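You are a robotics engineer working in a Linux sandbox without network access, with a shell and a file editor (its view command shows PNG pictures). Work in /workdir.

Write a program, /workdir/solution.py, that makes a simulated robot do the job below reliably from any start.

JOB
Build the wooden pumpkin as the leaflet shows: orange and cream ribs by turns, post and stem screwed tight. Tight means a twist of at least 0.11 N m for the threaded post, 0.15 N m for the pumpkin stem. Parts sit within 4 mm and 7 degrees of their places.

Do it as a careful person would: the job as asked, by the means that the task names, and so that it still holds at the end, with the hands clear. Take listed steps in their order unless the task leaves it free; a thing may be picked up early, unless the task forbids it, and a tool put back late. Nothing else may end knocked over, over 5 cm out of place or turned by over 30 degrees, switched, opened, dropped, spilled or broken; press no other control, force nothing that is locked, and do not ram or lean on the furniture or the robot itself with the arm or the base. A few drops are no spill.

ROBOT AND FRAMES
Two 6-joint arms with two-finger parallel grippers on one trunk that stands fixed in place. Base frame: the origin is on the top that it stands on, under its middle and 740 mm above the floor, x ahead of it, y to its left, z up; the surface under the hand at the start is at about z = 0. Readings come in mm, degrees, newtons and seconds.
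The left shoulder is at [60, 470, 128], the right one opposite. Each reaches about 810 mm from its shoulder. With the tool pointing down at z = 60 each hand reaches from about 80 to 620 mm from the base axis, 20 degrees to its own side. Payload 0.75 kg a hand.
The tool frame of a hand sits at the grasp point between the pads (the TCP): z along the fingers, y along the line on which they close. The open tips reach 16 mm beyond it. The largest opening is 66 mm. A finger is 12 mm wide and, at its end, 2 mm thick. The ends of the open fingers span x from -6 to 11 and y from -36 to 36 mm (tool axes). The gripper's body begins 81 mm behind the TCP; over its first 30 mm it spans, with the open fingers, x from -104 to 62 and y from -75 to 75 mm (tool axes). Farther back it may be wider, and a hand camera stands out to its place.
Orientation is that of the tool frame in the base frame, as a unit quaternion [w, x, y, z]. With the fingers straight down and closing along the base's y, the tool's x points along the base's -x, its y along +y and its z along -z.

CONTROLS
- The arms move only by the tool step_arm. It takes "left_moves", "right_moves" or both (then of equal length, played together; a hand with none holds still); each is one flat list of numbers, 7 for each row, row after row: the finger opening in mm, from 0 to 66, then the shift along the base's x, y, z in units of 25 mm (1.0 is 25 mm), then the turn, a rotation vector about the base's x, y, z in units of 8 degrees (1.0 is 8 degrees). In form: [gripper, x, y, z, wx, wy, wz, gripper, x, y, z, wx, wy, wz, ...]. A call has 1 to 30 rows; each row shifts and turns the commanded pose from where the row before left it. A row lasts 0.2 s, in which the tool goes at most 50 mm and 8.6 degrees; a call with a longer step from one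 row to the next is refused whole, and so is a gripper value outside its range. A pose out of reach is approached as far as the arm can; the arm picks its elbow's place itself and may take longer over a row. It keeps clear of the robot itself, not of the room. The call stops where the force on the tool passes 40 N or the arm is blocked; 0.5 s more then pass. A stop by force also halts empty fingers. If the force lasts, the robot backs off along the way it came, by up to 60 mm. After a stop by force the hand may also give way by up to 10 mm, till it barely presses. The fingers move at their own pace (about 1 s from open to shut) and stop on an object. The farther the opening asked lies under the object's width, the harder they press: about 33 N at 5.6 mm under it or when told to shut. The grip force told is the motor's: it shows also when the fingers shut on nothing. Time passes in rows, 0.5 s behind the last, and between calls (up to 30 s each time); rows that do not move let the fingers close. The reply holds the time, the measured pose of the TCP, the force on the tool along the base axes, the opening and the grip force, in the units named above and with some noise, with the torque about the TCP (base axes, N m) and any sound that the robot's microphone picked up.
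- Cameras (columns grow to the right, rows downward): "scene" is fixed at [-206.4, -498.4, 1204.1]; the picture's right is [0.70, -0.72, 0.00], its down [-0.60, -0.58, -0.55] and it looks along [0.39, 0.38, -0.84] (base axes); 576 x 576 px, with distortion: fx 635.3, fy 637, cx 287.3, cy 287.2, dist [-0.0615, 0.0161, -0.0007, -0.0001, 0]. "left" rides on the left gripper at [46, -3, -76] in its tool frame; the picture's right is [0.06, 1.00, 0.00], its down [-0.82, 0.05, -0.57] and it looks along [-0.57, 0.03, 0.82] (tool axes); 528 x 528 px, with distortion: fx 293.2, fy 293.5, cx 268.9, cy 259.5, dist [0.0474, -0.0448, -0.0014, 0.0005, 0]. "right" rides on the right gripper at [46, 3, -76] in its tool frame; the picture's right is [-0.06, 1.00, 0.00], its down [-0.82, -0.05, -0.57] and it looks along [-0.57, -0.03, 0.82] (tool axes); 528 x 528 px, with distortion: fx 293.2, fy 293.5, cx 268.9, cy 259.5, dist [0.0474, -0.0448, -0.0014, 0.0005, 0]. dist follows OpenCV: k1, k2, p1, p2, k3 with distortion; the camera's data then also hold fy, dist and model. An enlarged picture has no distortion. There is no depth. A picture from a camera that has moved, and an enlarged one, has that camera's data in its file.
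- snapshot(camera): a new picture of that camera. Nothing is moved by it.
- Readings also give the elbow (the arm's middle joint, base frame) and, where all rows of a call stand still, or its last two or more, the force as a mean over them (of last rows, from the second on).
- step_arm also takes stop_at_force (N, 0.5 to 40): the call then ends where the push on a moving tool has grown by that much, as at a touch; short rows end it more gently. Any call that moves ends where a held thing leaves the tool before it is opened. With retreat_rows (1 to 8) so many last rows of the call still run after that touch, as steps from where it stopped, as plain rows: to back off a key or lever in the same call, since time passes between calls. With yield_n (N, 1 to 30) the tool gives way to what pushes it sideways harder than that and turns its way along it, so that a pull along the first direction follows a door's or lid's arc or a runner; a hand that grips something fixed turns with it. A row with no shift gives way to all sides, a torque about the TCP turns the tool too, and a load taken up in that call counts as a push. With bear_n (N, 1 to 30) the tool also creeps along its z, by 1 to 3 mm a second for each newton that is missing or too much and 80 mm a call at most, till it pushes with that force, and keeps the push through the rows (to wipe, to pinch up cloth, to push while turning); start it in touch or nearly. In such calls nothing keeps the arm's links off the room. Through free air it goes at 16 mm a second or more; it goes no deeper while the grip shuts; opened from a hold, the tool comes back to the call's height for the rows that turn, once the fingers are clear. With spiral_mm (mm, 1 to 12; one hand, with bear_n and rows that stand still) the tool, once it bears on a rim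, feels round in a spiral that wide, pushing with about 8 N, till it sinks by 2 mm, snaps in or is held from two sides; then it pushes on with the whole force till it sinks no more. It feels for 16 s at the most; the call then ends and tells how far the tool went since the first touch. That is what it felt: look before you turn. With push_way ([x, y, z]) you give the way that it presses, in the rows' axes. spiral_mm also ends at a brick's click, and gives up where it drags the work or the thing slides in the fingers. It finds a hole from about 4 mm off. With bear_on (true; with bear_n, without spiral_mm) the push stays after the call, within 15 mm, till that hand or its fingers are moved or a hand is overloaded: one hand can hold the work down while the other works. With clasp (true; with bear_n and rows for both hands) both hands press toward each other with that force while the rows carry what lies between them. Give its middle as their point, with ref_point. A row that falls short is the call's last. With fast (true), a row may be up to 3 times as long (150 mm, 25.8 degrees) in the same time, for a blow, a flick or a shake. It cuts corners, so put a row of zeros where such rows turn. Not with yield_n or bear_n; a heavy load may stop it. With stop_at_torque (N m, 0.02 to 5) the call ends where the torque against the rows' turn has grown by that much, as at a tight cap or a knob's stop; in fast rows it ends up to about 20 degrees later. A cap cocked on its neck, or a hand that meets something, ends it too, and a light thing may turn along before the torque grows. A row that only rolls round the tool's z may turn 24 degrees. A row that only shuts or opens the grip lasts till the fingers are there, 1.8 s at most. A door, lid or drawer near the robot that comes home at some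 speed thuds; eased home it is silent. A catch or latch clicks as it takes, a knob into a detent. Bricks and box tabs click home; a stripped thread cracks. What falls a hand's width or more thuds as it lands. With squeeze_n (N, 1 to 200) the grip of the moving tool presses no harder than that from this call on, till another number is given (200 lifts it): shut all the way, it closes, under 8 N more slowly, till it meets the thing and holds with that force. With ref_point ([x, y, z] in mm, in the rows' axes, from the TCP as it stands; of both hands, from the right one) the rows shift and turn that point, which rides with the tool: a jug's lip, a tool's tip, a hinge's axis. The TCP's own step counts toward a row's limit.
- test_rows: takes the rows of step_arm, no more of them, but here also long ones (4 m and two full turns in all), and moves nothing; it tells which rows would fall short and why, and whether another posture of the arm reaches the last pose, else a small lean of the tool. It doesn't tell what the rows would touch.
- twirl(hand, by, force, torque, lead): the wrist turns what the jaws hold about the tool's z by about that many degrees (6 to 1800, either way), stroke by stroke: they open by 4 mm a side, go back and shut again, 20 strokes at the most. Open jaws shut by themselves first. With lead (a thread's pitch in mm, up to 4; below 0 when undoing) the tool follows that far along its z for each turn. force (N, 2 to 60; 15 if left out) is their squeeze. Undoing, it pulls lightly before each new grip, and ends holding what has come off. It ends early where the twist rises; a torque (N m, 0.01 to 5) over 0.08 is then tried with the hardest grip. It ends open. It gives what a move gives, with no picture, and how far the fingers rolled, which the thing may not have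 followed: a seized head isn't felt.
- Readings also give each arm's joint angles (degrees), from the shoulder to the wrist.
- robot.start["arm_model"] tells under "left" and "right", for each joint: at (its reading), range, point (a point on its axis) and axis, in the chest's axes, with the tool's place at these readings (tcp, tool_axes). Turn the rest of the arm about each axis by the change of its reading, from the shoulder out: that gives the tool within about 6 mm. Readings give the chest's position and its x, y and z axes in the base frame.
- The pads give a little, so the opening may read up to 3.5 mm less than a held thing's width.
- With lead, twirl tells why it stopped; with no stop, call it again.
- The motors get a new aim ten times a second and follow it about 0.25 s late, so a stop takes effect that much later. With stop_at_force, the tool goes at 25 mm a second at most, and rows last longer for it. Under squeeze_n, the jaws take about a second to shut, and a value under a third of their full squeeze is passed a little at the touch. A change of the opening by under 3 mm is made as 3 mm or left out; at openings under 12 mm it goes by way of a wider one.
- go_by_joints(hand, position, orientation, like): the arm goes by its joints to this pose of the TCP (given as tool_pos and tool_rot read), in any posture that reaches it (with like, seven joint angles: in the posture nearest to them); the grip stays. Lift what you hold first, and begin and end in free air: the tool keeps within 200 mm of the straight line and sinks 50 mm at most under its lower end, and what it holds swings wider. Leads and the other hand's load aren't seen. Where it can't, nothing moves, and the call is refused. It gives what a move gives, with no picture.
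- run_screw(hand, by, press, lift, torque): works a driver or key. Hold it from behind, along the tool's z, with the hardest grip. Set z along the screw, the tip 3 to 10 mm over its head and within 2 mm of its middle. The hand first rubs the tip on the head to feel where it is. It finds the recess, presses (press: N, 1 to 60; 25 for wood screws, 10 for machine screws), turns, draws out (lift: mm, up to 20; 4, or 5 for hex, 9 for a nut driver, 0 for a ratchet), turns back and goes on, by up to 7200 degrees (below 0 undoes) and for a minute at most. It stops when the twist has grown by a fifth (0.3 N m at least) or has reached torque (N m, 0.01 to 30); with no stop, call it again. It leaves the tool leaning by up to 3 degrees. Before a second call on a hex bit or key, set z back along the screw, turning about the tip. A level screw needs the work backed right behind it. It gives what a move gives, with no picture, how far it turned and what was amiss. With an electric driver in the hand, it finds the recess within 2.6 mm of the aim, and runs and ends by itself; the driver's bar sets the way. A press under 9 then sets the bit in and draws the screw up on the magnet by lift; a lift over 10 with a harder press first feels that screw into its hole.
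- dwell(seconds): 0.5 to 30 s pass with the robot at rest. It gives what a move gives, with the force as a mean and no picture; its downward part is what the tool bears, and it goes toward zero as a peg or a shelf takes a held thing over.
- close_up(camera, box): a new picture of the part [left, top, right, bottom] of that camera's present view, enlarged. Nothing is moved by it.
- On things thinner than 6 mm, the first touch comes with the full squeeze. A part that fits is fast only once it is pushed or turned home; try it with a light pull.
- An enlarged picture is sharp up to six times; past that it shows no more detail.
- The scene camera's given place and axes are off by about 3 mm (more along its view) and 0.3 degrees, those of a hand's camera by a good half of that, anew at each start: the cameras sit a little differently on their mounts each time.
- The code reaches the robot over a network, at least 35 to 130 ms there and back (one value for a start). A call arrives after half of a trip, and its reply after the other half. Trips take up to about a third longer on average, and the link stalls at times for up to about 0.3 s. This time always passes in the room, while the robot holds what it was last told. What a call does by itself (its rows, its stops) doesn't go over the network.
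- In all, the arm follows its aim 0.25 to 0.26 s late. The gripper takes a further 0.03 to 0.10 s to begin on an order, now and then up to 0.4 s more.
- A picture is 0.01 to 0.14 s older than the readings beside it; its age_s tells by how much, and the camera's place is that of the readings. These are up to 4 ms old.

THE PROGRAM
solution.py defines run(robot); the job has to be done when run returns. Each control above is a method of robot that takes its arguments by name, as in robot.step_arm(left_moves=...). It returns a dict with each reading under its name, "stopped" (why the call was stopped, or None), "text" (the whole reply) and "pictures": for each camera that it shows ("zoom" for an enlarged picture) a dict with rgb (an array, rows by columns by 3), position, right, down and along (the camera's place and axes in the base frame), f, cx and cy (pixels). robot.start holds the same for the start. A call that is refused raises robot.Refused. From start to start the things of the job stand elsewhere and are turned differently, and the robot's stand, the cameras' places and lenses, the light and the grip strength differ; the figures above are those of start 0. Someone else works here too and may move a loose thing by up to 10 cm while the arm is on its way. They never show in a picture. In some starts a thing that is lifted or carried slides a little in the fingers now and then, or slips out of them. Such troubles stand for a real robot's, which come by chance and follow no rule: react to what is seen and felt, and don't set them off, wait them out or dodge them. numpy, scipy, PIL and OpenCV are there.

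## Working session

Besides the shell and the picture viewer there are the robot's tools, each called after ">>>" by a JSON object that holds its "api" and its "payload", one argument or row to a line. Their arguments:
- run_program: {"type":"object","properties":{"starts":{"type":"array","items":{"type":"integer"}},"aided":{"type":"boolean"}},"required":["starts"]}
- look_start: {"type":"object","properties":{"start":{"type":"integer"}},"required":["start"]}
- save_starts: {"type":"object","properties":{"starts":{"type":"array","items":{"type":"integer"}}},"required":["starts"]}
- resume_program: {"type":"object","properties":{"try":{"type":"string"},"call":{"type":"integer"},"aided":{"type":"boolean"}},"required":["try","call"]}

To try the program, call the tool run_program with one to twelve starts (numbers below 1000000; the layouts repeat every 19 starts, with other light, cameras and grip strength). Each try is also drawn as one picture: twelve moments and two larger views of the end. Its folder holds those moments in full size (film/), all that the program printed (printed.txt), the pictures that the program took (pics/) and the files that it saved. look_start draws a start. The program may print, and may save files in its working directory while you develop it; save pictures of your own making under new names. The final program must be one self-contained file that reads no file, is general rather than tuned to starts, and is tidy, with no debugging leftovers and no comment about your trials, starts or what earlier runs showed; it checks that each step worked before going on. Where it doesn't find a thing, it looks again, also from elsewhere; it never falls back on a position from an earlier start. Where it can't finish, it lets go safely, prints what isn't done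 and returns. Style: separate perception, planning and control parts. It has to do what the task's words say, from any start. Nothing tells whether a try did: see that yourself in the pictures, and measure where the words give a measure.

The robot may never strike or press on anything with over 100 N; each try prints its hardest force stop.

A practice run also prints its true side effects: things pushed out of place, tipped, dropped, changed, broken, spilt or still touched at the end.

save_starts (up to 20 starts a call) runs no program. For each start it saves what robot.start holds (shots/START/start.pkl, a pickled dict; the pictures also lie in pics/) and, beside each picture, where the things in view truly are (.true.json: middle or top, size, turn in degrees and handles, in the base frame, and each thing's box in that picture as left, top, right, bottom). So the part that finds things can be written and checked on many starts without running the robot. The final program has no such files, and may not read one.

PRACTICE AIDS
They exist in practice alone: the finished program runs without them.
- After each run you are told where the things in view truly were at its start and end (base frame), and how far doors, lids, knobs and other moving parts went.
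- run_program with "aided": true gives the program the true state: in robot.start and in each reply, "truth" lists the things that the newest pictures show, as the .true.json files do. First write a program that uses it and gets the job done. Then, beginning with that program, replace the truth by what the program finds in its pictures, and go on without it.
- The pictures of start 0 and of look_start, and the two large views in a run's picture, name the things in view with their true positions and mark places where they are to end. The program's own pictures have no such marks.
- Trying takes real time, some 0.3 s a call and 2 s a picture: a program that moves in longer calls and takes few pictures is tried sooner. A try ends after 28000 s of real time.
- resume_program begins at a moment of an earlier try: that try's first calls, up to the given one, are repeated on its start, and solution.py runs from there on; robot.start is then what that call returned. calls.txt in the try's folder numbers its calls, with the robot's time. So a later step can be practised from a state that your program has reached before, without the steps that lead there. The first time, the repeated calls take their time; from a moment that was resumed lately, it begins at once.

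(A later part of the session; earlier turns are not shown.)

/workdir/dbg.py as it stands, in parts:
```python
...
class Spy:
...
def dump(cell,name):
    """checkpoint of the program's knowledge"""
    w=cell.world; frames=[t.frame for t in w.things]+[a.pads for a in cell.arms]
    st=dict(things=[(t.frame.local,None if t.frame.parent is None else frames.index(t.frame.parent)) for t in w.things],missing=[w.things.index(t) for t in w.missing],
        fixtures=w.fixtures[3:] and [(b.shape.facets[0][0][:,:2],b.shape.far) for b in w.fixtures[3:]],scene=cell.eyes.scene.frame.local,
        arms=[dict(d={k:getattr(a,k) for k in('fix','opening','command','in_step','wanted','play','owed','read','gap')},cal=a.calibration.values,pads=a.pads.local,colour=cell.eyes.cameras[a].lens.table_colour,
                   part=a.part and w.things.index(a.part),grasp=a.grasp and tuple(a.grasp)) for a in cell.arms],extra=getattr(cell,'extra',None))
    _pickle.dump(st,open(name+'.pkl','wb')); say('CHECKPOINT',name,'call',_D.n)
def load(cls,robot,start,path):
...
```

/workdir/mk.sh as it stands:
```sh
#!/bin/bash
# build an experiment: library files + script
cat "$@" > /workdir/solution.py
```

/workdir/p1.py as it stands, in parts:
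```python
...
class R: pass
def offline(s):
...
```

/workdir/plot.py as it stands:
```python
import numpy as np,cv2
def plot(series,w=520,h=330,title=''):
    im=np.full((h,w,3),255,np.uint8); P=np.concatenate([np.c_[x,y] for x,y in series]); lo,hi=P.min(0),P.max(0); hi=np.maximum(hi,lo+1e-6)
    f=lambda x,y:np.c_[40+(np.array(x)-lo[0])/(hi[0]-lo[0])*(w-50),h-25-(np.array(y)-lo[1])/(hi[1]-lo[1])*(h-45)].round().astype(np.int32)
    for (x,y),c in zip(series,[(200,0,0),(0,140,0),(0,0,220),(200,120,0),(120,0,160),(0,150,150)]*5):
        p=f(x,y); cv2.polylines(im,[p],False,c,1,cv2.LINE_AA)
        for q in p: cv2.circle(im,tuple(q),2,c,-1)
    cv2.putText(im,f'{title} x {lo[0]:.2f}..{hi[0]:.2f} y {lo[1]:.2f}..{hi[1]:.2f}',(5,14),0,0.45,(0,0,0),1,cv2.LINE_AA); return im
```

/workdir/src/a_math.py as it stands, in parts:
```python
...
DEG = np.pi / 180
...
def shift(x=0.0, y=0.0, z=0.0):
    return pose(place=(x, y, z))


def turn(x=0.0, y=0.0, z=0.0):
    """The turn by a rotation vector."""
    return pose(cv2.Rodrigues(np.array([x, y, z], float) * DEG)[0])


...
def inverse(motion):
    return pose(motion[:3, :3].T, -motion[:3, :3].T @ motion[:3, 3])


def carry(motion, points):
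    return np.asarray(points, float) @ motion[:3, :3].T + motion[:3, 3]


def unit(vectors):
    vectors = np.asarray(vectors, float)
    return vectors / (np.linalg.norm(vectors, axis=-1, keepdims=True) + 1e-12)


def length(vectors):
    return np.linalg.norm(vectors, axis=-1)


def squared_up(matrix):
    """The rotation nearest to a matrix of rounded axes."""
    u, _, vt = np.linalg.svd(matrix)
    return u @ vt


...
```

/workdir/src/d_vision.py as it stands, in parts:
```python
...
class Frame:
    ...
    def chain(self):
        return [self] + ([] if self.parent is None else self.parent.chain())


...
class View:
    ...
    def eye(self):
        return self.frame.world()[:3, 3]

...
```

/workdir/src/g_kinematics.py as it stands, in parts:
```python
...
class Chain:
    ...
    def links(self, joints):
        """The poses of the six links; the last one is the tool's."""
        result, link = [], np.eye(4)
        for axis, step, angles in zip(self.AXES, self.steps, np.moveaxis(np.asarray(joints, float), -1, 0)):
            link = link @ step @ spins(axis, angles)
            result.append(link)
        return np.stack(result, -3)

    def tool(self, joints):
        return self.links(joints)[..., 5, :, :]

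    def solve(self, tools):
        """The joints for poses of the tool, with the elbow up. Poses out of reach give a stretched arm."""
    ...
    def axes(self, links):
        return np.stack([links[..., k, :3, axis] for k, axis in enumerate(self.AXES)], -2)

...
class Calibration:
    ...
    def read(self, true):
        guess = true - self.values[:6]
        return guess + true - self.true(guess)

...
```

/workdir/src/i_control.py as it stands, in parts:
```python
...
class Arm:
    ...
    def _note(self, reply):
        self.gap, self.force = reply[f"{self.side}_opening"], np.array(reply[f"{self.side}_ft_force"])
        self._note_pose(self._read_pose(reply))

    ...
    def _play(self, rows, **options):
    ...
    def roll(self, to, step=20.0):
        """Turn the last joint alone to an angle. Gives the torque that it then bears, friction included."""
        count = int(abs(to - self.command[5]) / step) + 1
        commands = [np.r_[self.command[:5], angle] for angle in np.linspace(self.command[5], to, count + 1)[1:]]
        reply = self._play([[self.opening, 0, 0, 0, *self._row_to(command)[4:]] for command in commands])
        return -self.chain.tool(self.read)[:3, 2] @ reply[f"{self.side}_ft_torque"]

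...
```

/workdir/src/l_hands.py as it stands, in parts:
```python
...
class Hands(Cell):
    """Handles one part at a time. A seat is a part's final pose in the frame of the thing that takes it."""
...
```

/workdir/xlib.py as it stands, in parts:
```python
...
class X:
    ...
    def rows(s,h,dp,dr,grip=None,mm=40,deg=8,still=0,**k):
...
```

>>> {"api": "run_program", "payload": {
  "starts": [1],
  "aided": true
}}

```text
start 1: the program ran to its end; ended at 170 s after 216 calls; force stops 0; side effects: none; picture: runs/024_start1/film.png
truly, at the start (base frame, mm): round pumpkin base middle [252.0, -18.0, 19.0], turned -87.0 degrees; orange rib middle [427.0, 394.0, 78.0], turned 163.0 degrees; cream rib middle [402.0, 310.0, 78.0], turned 163.0 degrees; orange rib middle [415.0, 352.0, 78.0], turned 163.0 degrees; cream rib middle [450.0, -313.0, 78.0], turned 143.0 degrees; orange rib middle [477.0, -278.0, 78.0], turned 143.0 degrees; cream rib middle [389.0, 268.0, 78.0], turned 163.0 degrees; orange rib middle [423.0, -348.0, 78.0], turned 143.0 degrees; cream rib middle [397.0, -383.0, 78.0], turned 143.0 degrees; green crown middle [158.0, 149.0, 11.0], turned -96.0 degrees; wooden leaf middle [149.0, -188.0, 43.0], turned -178.0 degrees; wooden leaf middle [151.0, -232.0, 43.0], turned -178.0 degrees; threaded post middle [370.0, 228.0, 81.0], turned 73.0 degrees; pumpkin stem middle [327.0, -186.0, 22.0], turned 73.0 degrees; short rib rack middle [432.0, -327.0, 11.0], turned -127.0 degrees; long rib rack middle [396.0, 312.0, 11.0], turned -107.0 degrees
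truly, at the end (base frame, mm): round pumpkin base middle [252.0, -18.0, 19.0], turned -87.0 degrees; orange rib middle [427.0, 394.0, 78.0], turned 163.0 degrees; cream rib middle [402.0, 310.0, 78.0], turned 163.0 degrees; orange rib middle [415.0, 352.0, 78.0], turned 163.0 degrees; cream rib middle [450.0, -313.0, 78.0], turned 143.0 degrees; orange rib middle [477.0, -278.0, 78.0], turned 143.0 degrees; cream rib middle [389.0, 268.0, 78.0], turned 163.0 degrees; orange rib middle [423.0, -348.0, 78.0], turned 143.0 degrees; cream rib middle [397.0, -383.0, 78.0], turned 143.0 degrees; green crown middle [158.0, 149.0, 11.0], turned -96.0 degrees; wooden leaf middle [149.0, -188.0, 43.0], turned -178.0 degrees; wooden leaf middle [151.0, -232.0, 43.0], turned -178.0 degrees; threaded post middle [370.0, 228.0, 81.0], turned 73.0 degrees; long rib rack middle [396.0, 312.0, 11.0], turned -107.0 degrees; leaf block middle [173.0, -210.0, 11.0], turned -88.0 degrees; pumpkin leaflet middle [679.0, 102.0, 133.0], turned -88.0 degrees
```

```bash
cd /workdir; cat > m20.py <<'E'
from p1 import *
from plot import plot
L=pickle.load(open('runs/024_start1/L.pkl','rb')); ims=[]
c=offline(1); ch=c.arms[1].chain
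for j in(5,4,3):
    E=[e for e in L if e[0]==j]; C=np.array([e[1] for e in E]); R=np.array([e[2] for e in E]); x=C[:,j]
    D=R-C; D-=D.mean(0)
    ims.append(plot([(x,D[:,k]+k) for k in range(6)],title=f'read-cmd J{j+1}',h=420))
    T=np.array([e[3] for e in E]); q=Rotation.from_matrix(T[:,:3,:3]).as_quat(); T2=T.copy(); T2[:,:3,:3]=Rotation.from_quat(q.round(2)).as_matrix()
    D=ch.solve(T2)-C
    ims.append(plot([(x,D[:,k]+k) for k in range(6)],title='quat rounded .01',h=420))
cv2.imwrite('v/a.png',np.vstack([np.hstack(ims[0::2]),np.hstack(ims[1::2])])[...,::-1])
E
python3 m20.py
```

```text
(no output)
```

View /workdir/v/a.png

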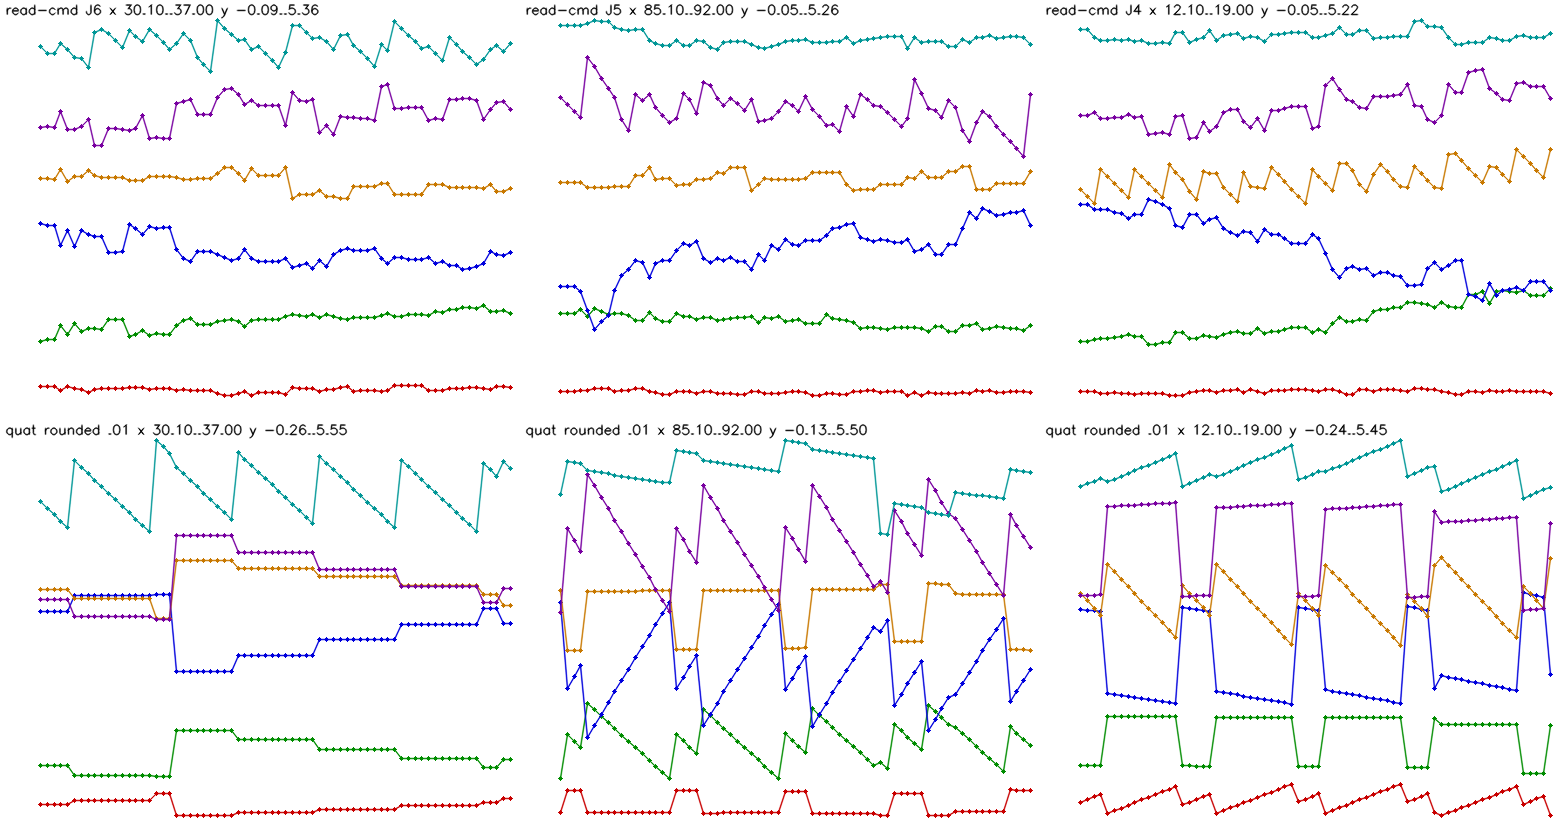

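```bash
cd /workdir; cat > m21.py <<'E'
from p1 import *
L=pickle.load(open('runs/024_start1/L.pkl','rb'))
feats={}; jumps=[]
for j in(5,4,3):
    E=[e for e in L if e[0]==j]; R=np.array([e[2] for e in E]); T=np.array([e[3] for e in E])
    jumps.append(length(np.diff(R[:,3:],axis=0)))
    rot=Rotation.from_matrix(T[:,:3,:3])
    F={f'R{a}{b}':(T[:,a,b],.01) for a in range(3) for b in range(3)}
    F.update({f'q{a}':(rot.as_quat()[:,a],.01) for a in range(4)}); F.update({f'rv{a}':(rot.as_rotvec()[:,a],.01) for a in range(3)})
    F.update({f'p{a}':(T[:,a,3],1) for a in range(3)})
    for seq in('xyz','zyx','ZYZ'): F.update({f'{seq}{a}':(rot.as_euler(seq,degrees=True)[:,a],1) for a in range(3)})
    for k,(v,s) in F.items(): feats.setdefault(k,[]).append(np.diff(np.round(v/s))!=0)
J=np.concatenate(jumps)
for k,v in feats.items():
    v=np.concatenate(v); print(k,v.sum(),'jump when',J[v].mean().round(2),'else',J[~v].mean().round(2),'share>0.12',(J[v]>0.12).mean().round(2))
for cols in((0,1),(0,2),(1,2),(0,1,2)):
    v=np.any([np.concatenate(feats[f'R{a}{b}']) for a in range(3) for b in cols],0); print(cols,v.sum(),J[v].mean(),J[~v].mean(),np.sort(J[~v])[-6:])
E
python3 m21.py
```

```text
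R00 5 jump when 0.23 else 0.18 share>0.12 0.4
R01 13 jump when 0.18 else 0.18 share>0.12 0.62
R02 17 jump when 0.16 else 0.18 share>0.12 0.35
R10 14 jump when 0.21 else 0.18 share>0.12 0.64
R11 10 jump when 0.12 else 0.18 share>0.12 0.5
R12 15 jump when 0.14 else 0.18 share>0.12 0.47
R20 20 jump when 0.09 else 0.19 share>0.12 0.25
R21 15 jump when 0.19 else 0.18 share>0.12 0.67
R22 6 jump when 0.14 else 0.18 share>0.12 0.33
q0 7 jump when 0.17 else 0.18 share>0.12 0.43
q1 4 jump when 0.04 else 0.18 share>0.12 0.25
q2 9 jump when 0.08 else 0.18 share>0.12 0.33
q3 10 jump when 0.36 else 0.17 share>0.12 0.8
rv0 24 jump when 0.2 else 0.18 share>0.12 0.46
rv1 24 jump when 0.18 else 0.18 share>0.12 0.54
rv2 27 jump when 0.22 else 0.17 share>0.12 0.56
p0 32 jump when 0.2 else 0.17 share>0.12 0.56
p1 30 jump when 0.12 else 0.19 share>0.12 0.47
p2 12 jump when 0.12 else 0.18 share>0.12 0.25
xyz0 11 jump when 0.09 else 0.18 share>0.12 0.27
xyz1 12 jump when 0.25 else 0.17 share>0.12 0.58
xyz2 9 jump when 0.27 else 0.17 share>0.12 0.67
zyx0 9 jump when 0.1 else 0.18 share>0.12 0.33
zyx1 9 jump when 0.1 else 0.18 share>0.12 0.22
zyx2 10 jump when 0.19 else 0.18 share>0.12 0.5
ZYZ0 31 jump when 0.15 else 0.18 share>0.12 0.42
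ZYZ1 10 jump when 0.19 else 0.18 share>0.12 0.5
ZYZ2 37 jump when 0.17 else 0.18 share>0.12 0.43
(0, 1) 64 0.14834786231090025 0.1923813522614444 [0.64 0.71 0.83 0.88 0.95 1.  ]
(0, 2) 67 0.1518101519689939 0.19166797413829695 [0.71 0.74 0.83 0.88 0.95 1.  ]
(1, 2) 66 0.15913952407566967 0.18795452462617 [0.66 0.71 0.83 0.88 0.95 1.  ]
(0, 1, 2) 90 0.15113501819304745 0.20002260618726403 [0.64 0.71 0.83 0.88 0.95 1.  ]
```

```bash
cd /workdir; cat > m22.py <<'E'
from p1 import *
L=pickle.load(open('runs/024_start1/L.pkl','rb'))
np.set_printoptions(precision=2,suppress=True,linewidth=200,formatter={'float':lambda v:f'{v:6.2f}'})
for j in(5,3):
    E=[e for e in L if e[0]==j][:45]; R=np.array([e[2] for e in E]); T=np.array([e[3] for e in E])
    for k in range(1,len(E)):
        d=R[k]-R[k-1]; r=E[k][4]; p=E[k-1][4]
        print(k,(d*100).round().astype(int) if np.abs(d).max()>0.08 else '-',*( [np.array(r['right_tool_rot'])*100-np.array(p['right_tool_rot'])*100, Rotation.from_matrix(T[k,:3,:3]).as_quat()[[3,0,1,2]]*100] if np.abs(d).max()>0.08 else []))
E
python3 m22.py
```

```text
1 -
2 [-1  0  0 -1 -2 10] [  0.00   0.10   0.00   0.00] [  1.75 -25.71  95.19  16.57]
3 [ -5  21 -29  14  23  24] [ -0.20   0.20   0.10   0.00] [  1.74 -25.63  95.21  16.57]
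4 [  6 -14  22 -17 -26   1] [  0.20   0.00   0.00   0.00] [  1.72 -25.55  95.24  16.57]
5 [ -3  16 -24   8   0  -1] [  0.00   0.00   0.00   0.10] [  1.71 -25.46  95.26  16.57]
6 [ -2 -12  23   0   4   8] [ -0.10   0.10   0.00  -0.10] [  1.69 -25.38  95.28  16.57]
7 [-4  5 -6  9 10 -2] [ -0.10   0.00   0.00   0.00] [  1.68 -25.30  95.30  16.58]
8 [  5   0  -2  -8 -37  60] [  0.20   0.50   0.10   0.20] [  1.66 -25.21  95.32  16.58]
9 [ 1  0  0 -3 -1 15] [  0.00   0.10   0.10   0.00] [  1.65 -25.13  95.35  16.58]
10 [  0  14 -24   0  25   3] [ -0.10   0.00   0.00  -0.10] [  1.64 -25.05  95.37  16.58]
11 -
12 -
13 [  1 -24  39  -4  -2  35] [ -0.10   0.30   0.10  -0.10] [  1.59 -24.80  95.43  16.58]
14 -
15 [ 0  5 -9  0 19  2] [ -0.10   0.00   0.00  -0.10] [  1.56 -24.63  95.48  16.59]
16 [ -2  -7  12   5 -33  28] [  0.10   0.30   0.00   0.20] [  1.55 -24.55  95.50  16.59]
17 -
18 -
19 -
20 [ -3  13 -32  -2  51  19] [ -0.20   0.10   0.10  -0.20] [  1.49 -24.21  95.58  16.59]
21 [  1   7 -13  -2   3  24] [  0.00   0.20   0.00   0.00] [  1.48 -24.13  95.60  16.59]
22 -
23 [  0  -8  15   1 -21 -14] [  0.10  -0.10   0.00   0.10] [  1.45 -23.96  95.65  16.60]
24 -
25 -
26 [-3  3 -4  8 25 84] [ -0.30   0.70   0.20  -0.10] [  1.40 -23.71  95.71  16.60]
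27 [-4  2 -5  9 12 -2] [ -0.10   0.00   0.00   0.00] [  1.39 -23.63  95.73  16.60]
28 -
29 [ 3 -3  3 -9 -9  2] [  0.10   0.00   0.00   0.00] [  1.36 -23.46  95.77  16.60]
30 [  3  -7  12 -10 -14  12] [  0.10   0.10   0.00   0.00] [  1.35 -23.38  95.79  16.61]
31 [ -6   8 -13  17   5  -4] [ -0.10   0.00   0.00   0.10] [  1.33 -23.29  95.81  16.61]
32 [  4   1  -4 -10  -7  14] [  0.10   0.10   0.00   0.00] [  1.32 -23.21  95.83  16.61]
33 -
34 -
35 -
36 [ -2   4   5  12 -29  31] [  0.00   0.30   0.10   0.20] [  1.26 -22.88  95.91  16.61]
37 [  9   3 -14 -46  48  50] [  0.00   0.30   0.10  -0.50] [  1.24 -22.79  95.93  16.61]
38 [ -1  -2   3   7 -11   9] [  0.00   0.10   0.00   0.10] [  1.23 -22.71  95.95  16.61]
39 -
40 -
41 [ -5  -5  11   6 -48  12] [  0.20   0.20   0.00   0.30] [  1.19 -22.46  96.01  16.62]
42 [ 2  5 -9 -8 11  4] [  0.00   0.00   0.00  -0.10] [  1.17 -22.37  96.03  16.62]
43 [  1  -4  18   0 -14  -2] [  0.00   0.00   0.00   0.00] [  1.16 -22.29  96.05  16.62]
44 [ 3 -3  6 -3 27 30] [ -0.20   0.20   0.10  -0.20] [  1.14 -22.21  96.07  16.62]
1 -
2 [  0   4  -6   1   4 -10] [  0.00  -0.10   0.00   0.00] [  1.61 -25.96  95.09  16.74]
3 [-2  0  0 58 -8 -4] [ -0.30   0.00  -0.10   0.40] [  1.55 -25.97  95.08  16.81]
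4 -
5 -
6 -
7 -
8 [-1 -2  5 50 -4 -3] [ -0.30   0.00  -0.10   0.30] [  1.24 -25.97  95.03  17.11]
9 -
10 [  0 -11  21   0 -25  -4] [  0.10   0.00   0.00   0.10] [  1.11 -25.97  95.01  17.23]
11 -
12 -
13 [-3  1 -5 57 -3 -1] [ -0.30   0.00   0.00   0.40] [  0.92 -25.98  94.98  17.41]
14 [  0  13 -24  -1  25  16] [ -0.10   0.10   0.00  -0.10] [  0.86 -25.98  94.97  17.47]
15 -
16 [  4  -9  17  -6 -32 -15] [  0.20  -0.10  -0.10   0.10] [  0.74 -25.98  94.95  17.59]
17 -
18 [  0   5 -12  50  22   2] [ -0.40   0.00  -0.10   0.20] [  0.61 -25.98  94.93  17.71]
19 [  1  -1   5   7 -13  10] [  0.00   0.10   0.00   0.10] [  0.55 -25.98  94.91  17.77]
20 [ -3  -1   3  10   8 -14] [ -0.10  -0.10   0.00   0.00] [  0.49 -25.98  94.90  17.83]
21 [  3   3 -16  -9  19   7] [  0.00   0.00   0.00  -0.10] [  0.43 -25.98  94.89  17.89]
22 -
23 -
24 [ -4  -4   5  51 -18  -7] [ -0.20   0.00  -0.10   0.40] [  0.24 -25.99  94.86  18.07]
25 [ 4  1 -1 -9 -8  3] [  0.10   0.00   0.00   0.00] [  0.18 -25.99  94.85  18.13]
26 [ -3   7 -12   9  13  -1] [ -0.10   0.00   0.00   0.00] [  0.12 -25.99  94.83  18.19]
27 [ -3  -8  17   9 -16  -6] [  0.00   0.00   0.00   0.10] [  0.05 -25.99  94.82  18.25]
28 [ 5  3 -7 39 27 10] [ -0.40   0.00   0.00   0.10] [ -0.01 -25.99  94.81  18.31]
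29 -
30 -
31 -
32 -
33 -
34 [ -1  -6  12  58 -31  -7] [ -0.20   0.00  -0.10   0.50] [ -0.38 -25.99  94.74  18.67]
35 -
36 [  2  -4 -21   0  58   3] [ -0.20  -0.10   0.00  -0.20] [ -0.51 -26.00  94.71  18.79]
37 [  0  12 -22   0   9   3] [  0.00   0.00   0.00   0.00] [ -0.57 -26.00  94.70  18.85]
38 [ -4   9 -11  48 -15   8] [ -0.20   0.10   0.00   0.40] [ -0.63 -26.00  94.69  18.91]
39 [ -3  -6  13  11 -15  -9] [  0.00   0.00  -0.10   0.10] [ -0.69 -26.00  94.68  18.97]
40 -
41 [  7   3  -5 -10  -8   6] [  0.10   0.00   0.00   0.00] [ -0.82 -26.00  94.65  19.09]
42 -
43 [ -3  12 -10  34  17 -11] [ -0.30  -0.10   0.00   0.10] [ -0.94 -26.00  94.63  19.21]
44 [ 2  3  4 24  1  2] [ -0.20   0.00   0.00   0.10] [ -1.00 -26.00  94.61  19.27]
```

```bash
cd /workdir; cat > m22.py <<'E'
from p1 import *
L=pickle.load(open('runs/024_start1/L.pkl','rb'))
for j in(5,4,3):
    E=[e for e in L if e[0]==j]; Q=Rotation.from_quat([np.roll(e[4]['right_tool_rot'],-1) for e in E]); T=Rotation.from_matrix(np.array([e[3][:3,:3] for e in E]))
    D=(Q[1:]*Q[:-1].inv()).as_rotvec(degrees=True); J=np.diff([e[4]['right_joint angles'] for e in E],axis=0)[:,[0,1,3,4,5,6]]
    print('ramp',j,'axis',(T[1]*T[0].inv()).as_rotvec(degrees=True)*10, 'z',T[0].as_matrix()[:,2])
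    print('; '.join(f"{k+1}:{','.join(str(int(round(v*10))) for v in d)}|{','.join(str(int(round(v*10))) for v in J[k])}" for k,d in enumerate(D) if length(d)>0.2))
E
python3 m22.py
```

```text
ramp 5 axis [-0.05  0.32 -0.94] z [-0.05  0.32 -0.94]
3:-1,3,-2|0,2,-3,0,2,2; 4:1,-2,0|0,0,0,0,0,0; 8:3,-1,-6|0,0,0,0,-3,6; 13:-2,1,-3|0,0,0,0,3,4; 16:3,0,-3|0,0,0,0,-2,2; 20:-3,2,-1|0,0,-2,0,4,3; 21:0,0,-2|0,0,0,0,-1,1; 26:-2,4,-8|0,0,0,0,3,8; 36:2,1,-4|0,0,1,0,-4,2; 37:-6,-1,-4|0,0,0,-3,4,5; 41:4,-1,-3|0,0,0,0,-4,3; 44:-3,2,-2|0,0,0,0,2,2; 50:-3,3,-3|0,0,-1,0,5,5; 52:1,-1,-5|0,1,-1,0,-2,3; 57:2,1,-2|0,0,0,0,-2,3; 60:-3,2,-3|0,0,0,0,3,3; 65:1,-1,-2|0,0,2,0,-4,2; 66:-2,2,-2|0,0,0,0,3,3; 69:1,1,-2|0,0,0,0,-1,3
ramp 4 axis [-0.87  0.46  0.2 ] z [-0.05  0.32 -0.94]
4:-5,2,2|0,0,-5,0,11,0; 8:-3,2,0|0,0,4,0,-1,0; 11:-5,4,2|0,0,0,2,7,-2; 17:-4,1,0|0,0,3,0,0,0; 18:-4,2,2|0,0,0,1,5,0; 21:-3,1,1|0,-1,-1,0,4,0; 25:-2,2,0|0,0,0,1,2,0; 28:-3,-2,1|0,0,0,-2,2,0; 31:-3,2,0|0,0,3,0,1,0; 33:-3,2,0|0,0,-1,0,4,0; 36:-3,2,0|0,0,0,0,3,0; 42:-5,1,0|0,0,0,-3,6,0; 51:-2,2,2|0,0,0,0,2,0; 52:-4,2,0|0,0,-1,1,6,0; 57:-3,3,2|0,0,0,1,5,0; 61:-4,-1,0|0,0,0,-2,4,0; 62:-3,2,0|0,0,0,0,3,0; 69:-6,5,3|0,0,-2,1,8,0
ramp 3 axis [0.49 0.85 0.17] z [-0.05  0.33 -0.94]
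3:4,4,1|0,0,0,5,0,0; 8:3,4,1|0,0,0,4,0,0; 13:3,4,1|0,1,0,5,-1,0; 16:2,-2,1|0,0,-1,0,-2,0; 18:1,5,1|0,0,-1,4,2,0; 24:4,3,1|0,0,-1,5,-1,0; 28:0,5,1|-1,0,0,5,2,-1; 34:5,4,1|0,0,0,5,-2,0; 36:-3,1,2|0,0,-3,0,7,0; 38:4,4,-1|0,0,0,5,-3,0; 43:0,3,2|0,1,0,3,1,0; 44:0,2,0|0,1,0,3,1,0; 49:4,3,-2|0,0,0,4,-2,1; 54:-1,6,3|0,0,0,6,5,-2; 60:3,2,-1|0,0,0,5,-1,0; 64:1,6,1|-1,0,0,6,3,0; 69:4,4,0|0,0,0,4,-2,0
```

```bash
cd /workdir; cat > m23.py <<'E'
from p1 import *
import warnings; warnings.simplefilter('ignore')
L=pickle.load(open('runs/024_start1/L.pkl','rb'))
Q=Rotation.from_quat([np.roll(e[4]['right_tool_rot'],-1) for e in L]); T=Rotation.from_matrix(np.array([e[3][:3,:3] for e in L]))
M=(Q*T.inv()).as_rotvec(degrees=True).reshape(3,70,3); M=np.diff(M,axis=1).ravel()
G=Rotation.create_group('O'); res=[]
def reps(R):
    for s in(0.01,0.5*DEG,DEG): 
        yield f'rv{s:.4f}',Rotation.from_rotvec(np.round(R.as_rotvec()/s)*s)
        for seq in('xyz','zyx','zyz','zxy','yxz','xzy','yzx'): yield f'{seq}{s:.4f}',Rotation.from_euler(seq,np.round(R.as_euler(seq)/s)*s)
    for s in(0.005,0.01): yield f'q{s}',Rotation.from_quat(np.round(R.as_quat()/s)*s)
    A=np.round(R.as_matrix(),2)
    yield 'svd',Rotation.from_matrix(np.array([squared_up(a) for a in A]))
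    x=unit(A[:,:,0]); z=unit(np.cross(x,A[:,:,1])); yield 'gs',Rotation.from_matrix(np.stack([x,np.cross(z,x),z],-1))
for gi,g in enumerate(G):
  for yaw in(0,90,180,270):
    W=Rotation.from_euler('z',yaw,degrees=True)
    for name,R in reps(W*T*g):
        P=np.diff(((W.inv()*R*g.inv())*T.inv()).as_rotvec(degrees=True).reshape(3,70,3),axis=1).ravel()
        res.append((np.corrcoef(P,M)[0,1],name,yaw,g.as_rotvec(degrees=True).round()))
for r in sorted(res,key=lambda r:-r[0])[:12]: print(r)
E
python3 m23.py
```

```text
(np.float64(0.11805707481490958), 'zyz0.0100', 0, array([ 0., 90.,  0.]))
(np.float64(0.11101814092647865), 'zyz0.0100', 90, array([ 0., 90.,  0.]))
(np.float64(0.10825026878221217), 'zyx0.0100', 90, array([127., 127.,   0.]))
(np.float64(0.108250268782212), 'zyx0.0100', 270, array([ 127., -127.,   -0.]))
(np.float64(0.10825026878221189), 'zxy0.0100', 180, array([  0., 180.,   0.]))
(np.float64(0.10825026878221167), 'zxy0.0100', 0, array([180.,   0.,   0.]))
(np.float64(0.107770232668988), 'zyx0.0100', 90, array([180.,   0.,   0.]))
(np.float64(0.10777023266898796), 'zxy0.0100', 0, array([ 127., -127.,   -0.]))
(np.float64(0.10777023266898793), 'zyx0.0100', 270, array([  0., 180.,   0.]))
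(np.float64(0.10777023266898755), 'zxy0.0100', 180, array([127., 127.,   0.]))
(np.float64(0.10515188038015975), 'rv0.0087', 270, array([  0.,   0., 180.]))
(np.float64(0.10515188038015967), 'rv0.0087', 90, array([0., 0., 0.]))
```

```bash
cd /workdir; cat > x5.py <<'E'
def run(robot):
    spy=Spy(robot); cell=Hands(spy); a=cell.arms[1]; L=[]; rng=np.random.default_rng(0)
    def gbj(q):
        T=a.chain.tool(q); x,y,z,w=Rotation.from_matrix(T[:3,:3]).as_quat()
        a._note(spy.go_by_joints(hand='right',position=T[:3,3].tolist(),orientation=[w,x,y,z],like=[q[0],q[1],0,*q[2:]])); a.command=q
    for cmd in np.array([[40,20,72,10,78,30.],[40,30,45,-5,100,-60]]):
        gbj(cmd); T0=a.chain.tool(cmd); p=np.zeros(3); aim=p
        for k in range(110):
            if length(aim-p)<1: aim=rng.uniform(-12,12,3)
            d=unit(aim-p)*min(length(aim-p),rng.uniform(0.8,3)); p=p+d
            a.command=a.chain.solve(shift(*p)@T0)
            r=a._play([[66,*d/25,0,0,0]]+[[66,0,0,0,0,0,0]]*(k%2)); L.append((k,a.command,a.read,a.chain.tool(a.command),r))
    _pickle.dump(L,open('L.pkl','wb'))
E
./mk.sh src/[a-y]_*.py dbg.py x5.py
cat > m24.py <<'E'
from p1 import *
from plot import plot
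c=offline(1); ch=c.arms[1].chain
L=pickle.load(open(sys.argv[1],'rb')); rows=[]
for E in(L[:110],L[110:]):
    C=np.array([e[1] for e in E]); R=np.array([e[4]['right_joint angles'] for e in E])[:,[0,1,3,4,5,6]]; R2=np.array([e[2] for e in E])
    print('read diff',(R-R2).mean(0),(R-R2).std(0))
    Lk=ch.links(R); F=np.array([e[4]['right_ft_force'] for e in E]); M=np.array([e[4]['right_ft_torque'] for e in E])
    tau=((np.cross(Lk[:,5:,:3,3]-Lk[:,:,:3,3],F[:,None])/1000+M[:,None])*ch.axes(Lk)).sum(-1)
    rows.append(np.hstack([plot([(C[:,j],R[:,j])],w=300,h=260,title=f'J{j+1}') for j in range(5)]))
    rows.append(np.hstack([plot([(C[:,j]-R[:,j],tau[:,j])],w=300,h=200,title=f't') for j in range(5)]))
cv2.imwrite('v/a.png',np.vstack(rows)[...,::-1])
E
```

```text
(no output)
```

>>> {"api": "run_program", "payload": {
  "starts": [1],
  "aided": true
}}

```text
start 1: the program ran to its end; ended at 196 s after 222 calls; force stops 0; side effects: none; picture: runs/025_start1/film.png
truly, at the start (base frame, mm): round pumpkin base middle [252.0, -18.0, 19.0], turned -87.0 degrees; orange rib middle [427.0, 394.0, 78.0], turned 163.0 degrees; cream rib middle [402.0, 310.0, 78.0], turned 163.0 degrees; orange rib middle [415.0, 352.0, 78.0], turned 163.0 degrees; cream rib middle [450.0, -313.0, 78.0], turned 143.0 degrees; orange rib middle [477.0, -278.0, 78.0], turned 143.0 degrees; cream rib middle [389.0, 268.0, 78.0], turned 163.0 degrees; orange rib middle [423.0, -348.0, 78.0], turned 143.0 degrees; cream rib middle [397.0, -383.0, 78.0], turned 143.0 degrees; green crown middle [158.0, 149.0, 11.0], turned -96.0 degrees; wooden leaf middle [149.0, -188.0, 43.0], turned -178.0 degrees; wooden leaf middle [151.0, -232.0, 43.0], turned -178.0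 degrees; threaded post middle [370.0, 228.0, 81.0], turned 73.0 degrees; pumpkin stem middle [327.0, -186.0, 22.0], turned 73.0 degrees; short rib rack middle [432.0, -327.0, 11.0], turned -127.0 degrees; long rib rack middle [396.0, 312.0, 11.0], turned -107.0 degrees
truly, at the end (base frame, mm): round pumpkin base middle [252.0, -18.0, 19.0], turned -87.0 degrees; orange rib middle [427.0, 394.0, 78.0], turned 163.0 degrees; cream rib middle [402.0, 310.0, 78.0], turned 163.0 degrees; orange rib middle [415.0, 352.0, 78.0], turned 163.0 degrees; cream rib middle [450.0, -313.0, 78.0], turned 143.0 degrees; orange rib middle [477.0, -278.0, 78.0], turned 143.0 degrees; cream rib middle [389.0, 268.0, 78.0], turned 163.0 degrees; orange rib middle [423.0, -348.0, 78.0], turned 143.0 degrees; cream rib middle [397.0, -383.0, 78.0], turned 143.0 degrees; green crown middle [158.0, 149.0, 11.0], turned -96.0 degrees; wooden leaf middle [149.0, -188.0, 43.0], turned -178.0 degrees; wooden leaf middle [151.0, -232.0, 43.0], turned -178.0 degrees; threaded post middle [370.0, 228.0, 81.0], turned 73.0 degrees; pumpkin stem middle [327.0, -186.0, 22.0], turned 73.0 degrees; short rib rack middle [432.0, -327.0, 11.0], turned -127.0 degrees; long rib rack middle [396.0, 312.0, 11.0], turned -107.0 degrees
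```

```bash
cd /workdir; python3 m24.py $(ls -d runs/* | tail -1)/L.pkl
```

```text
read diff [ 0.01  0.05 -0.08  0.02  0.08 -0.02] [0.04 0.05 0.07 0.05 0.08 0.07]
read diff [ 0.02  0.06 -0.1  -0.05  0.07 -0.03] [0.03 0.07 0.12 0.07 0.1  0.06]
```

View /workdir/v/a.png

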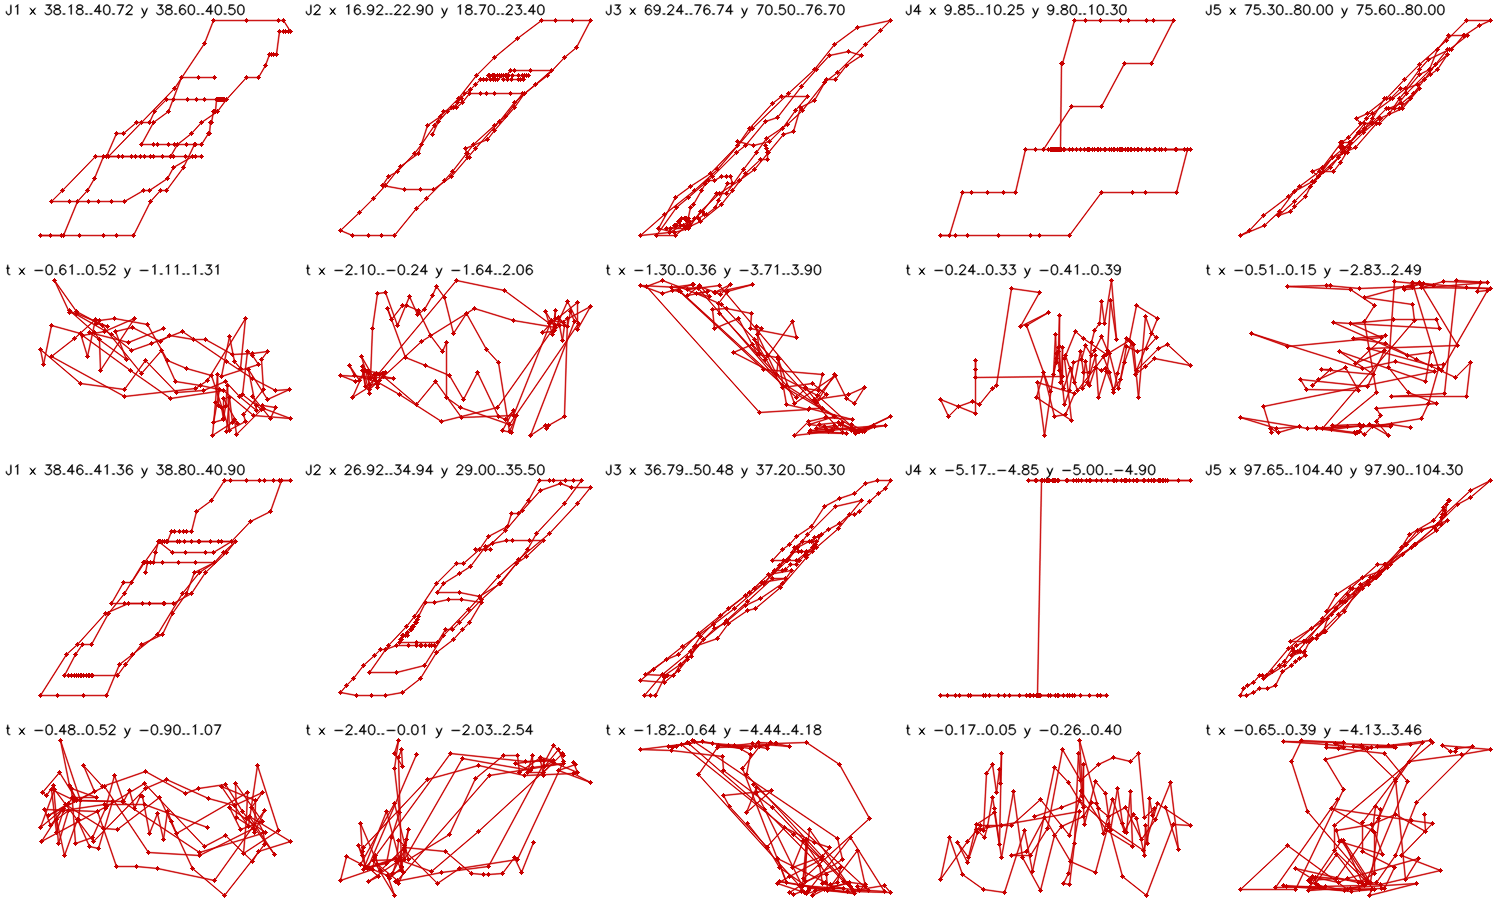

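```bash
cd /workdir; cat > m25.py <<'E'
from p1 import *
from scipy.optimize import minimize
c=offline(1); ch=c.arms[1].chain
L=pickle.load(open('runs/025_start1/L.pkl','rb'))
for E in(L[:110],L[110:]):
    C=np.array([e[1] for e in E]); R=np.array([e[4]['right_joint angles'] for e in E])[:,[0,1,3,4,5,6]]; R2=np.array([e[2] for e in E])
    T=ch.tool(R2); tipl=inverse(T[0])[:3,:3]@[0,0,-130]; tip=T[:,:3,:3]@tipl+T[:,:3,3]
    f=lambda q:carry(ch.tool(q),tipl); J=np.array([f(R[0]+e*.1)-f(R[0]) for e in np.eye(6)]).T/.1
    W=turn(z=-40)[:3,:3]
    def pred(p,Rr=R):
        P=np.abs(np.r_[p[:3],p[3],p[3],.25]); soft=p[4]; s=np.zeros(6); out=[]
        for k in range(1,len(E)):
            dc=C[k]-C[k-1]; t=s+dc*(1-soft); dq=t-np.clip(t,-P,P)+soft*dc; out.append(W@(tip[k]-tip[k-1]-J@dq))
            d=Rr[k]-Rr[k-1]; s=np.clip(s+dc-d+p[5]*d,-P,P)
        return np.array(out)
    print('naive',(np.diff(tip,axis=0)-np.diff(ch.tool(C)[:,:3,3],axis=0))@W.T.std(0) if 0 else ((np.diff(tip,axis=0)-np.diff(ch.tool(C)[:,:3,3],axis=0))@W.T).std(0))
    for Rr in(R,R2):
        r=minimize(lambda p:(pred(p,Rr)**2).mean(),[.35,.7,.4,.1,.1,.5],method='Nelder-Mead',options=dict(maxfev=600)); print(r.x,pred(r.x,Rr).std(0),pred([.35,.7,.4,.05,.1,.5],Rr).std(0))
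E
python3 m25.py
```

```text
naive [1.01 0.86 1.24]
[0.4  0.67 0.4  0.04 0.05 0.99] [0.61 0.48 0.7 ] [0.61 0.49 0.76]
[0.4  0.67 0.4  0.04 0.07 0.96] [0.61 0.47 0.7 ] [0.62 0.48 0.75]
naive [0.95 1.02 1.85]
[0.4  0.77 0.42 0.05 0.09 0.42] [0.6  0.49 1.03] [0.61 0.55 1.07]
[ 0.42  0.79  0.46 -0.07  0.04  2.91] [0.57 0.49 0.93] [0.64 0.55 1.11]
```

```bash
cd /workdir; grep 'fit f01[12]' runs/023_start1/printed.txt | cut -c1-250; tail -12 runs/023_start1/calls.txt; ls runs/023_start1/pics | tail -4; python3 - <<'E'
import json,glob
for f in sorted(glob.glob('runs/023_start1/pics/*.json'))[-3:]: print(f,open(f).read()[:600])
E
```

```text
[117   194s cpu  22]   fit f0117_38 post:0.84/0.77/0.89 base:0.89/0.00/0.87 | pads[-0.6  0.1  0.  -1.3  0.4 -0.3]
[122   198s cpu  23]   fit f0122_39 post:0.86/0.62/0.80 base:0.90/0.00/0.87 | cam[-0.  -0.1 -0.8 -0.   0.  -0. ] left[-1.   0.   1.4  0.1  0.2 -0.1] right[ 0.2  0.8  0.   0.1 -0.  -0. ]
[125   207s cpu  23]   fit f0125_40 base:0.88 post:0.88 | post[ 0.1 -0.1 -0.1 -1.8 -2.  -0. ]
[128   214s cpu  23]   fit f0128_41 base:0.85 post:0.21 | base[-1.2  0.2 -0.  -0.  -0.   0.2] right[-0.1 -0.2 -1.  -0.2 -0.1  0. ]
117 194.0 s close_up
118 195.8 s step_arm
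119 197.5 s step_arm
120 197.6 s close_up
121 197.7 s close_up
122 197.8 s close_up
123 204.2 s step_arm
124 206.9 s step_arm
125 207.0 s close_up
126 208.2 s step_arm
127 214.2 s step_arm
128 214.3 s close_up
151_zoom.json
151_zoom.png
154_zoom.json
154_zoom.png
runs/023_start1/pics/147_zoom.json {"position": [334.0, -164.7, 118.2], "right": [-0.8917, -0.4446, 0.0842], "down": [0.1041, -0.0203, 0.9944], "along": [-0.4404, 0.8956, 0.0645], "f": 441.9, "cx": 295.2, "cy": 347.3, "age_s": 0.116}
runs/023_start1/pics/151_zoom.json {"position": [406.1, -108.5, 163.1], "right": [-0.546, -0.8368, 0.0406], "down": [0.0899, -0.0103, 0.9959], "along": [-0.833, 0.5474, 0.0809], "f": 335.1, "cx": 263.7, "cy": 304.9, "age_s": 0.117}
runs/023_start1/pics/154_zoom.json {"position": [218.3, -54.7, 262.7], "right": [-0.8475, 0.5306, -0.0143], "down": [0.4292, 0.7009, 0.5696], "along": [0.3122, 0.4766, -0.8218], "f": 511.1, "cx": 265.2, "cy": 450.2, "age_s": 0.099}
```

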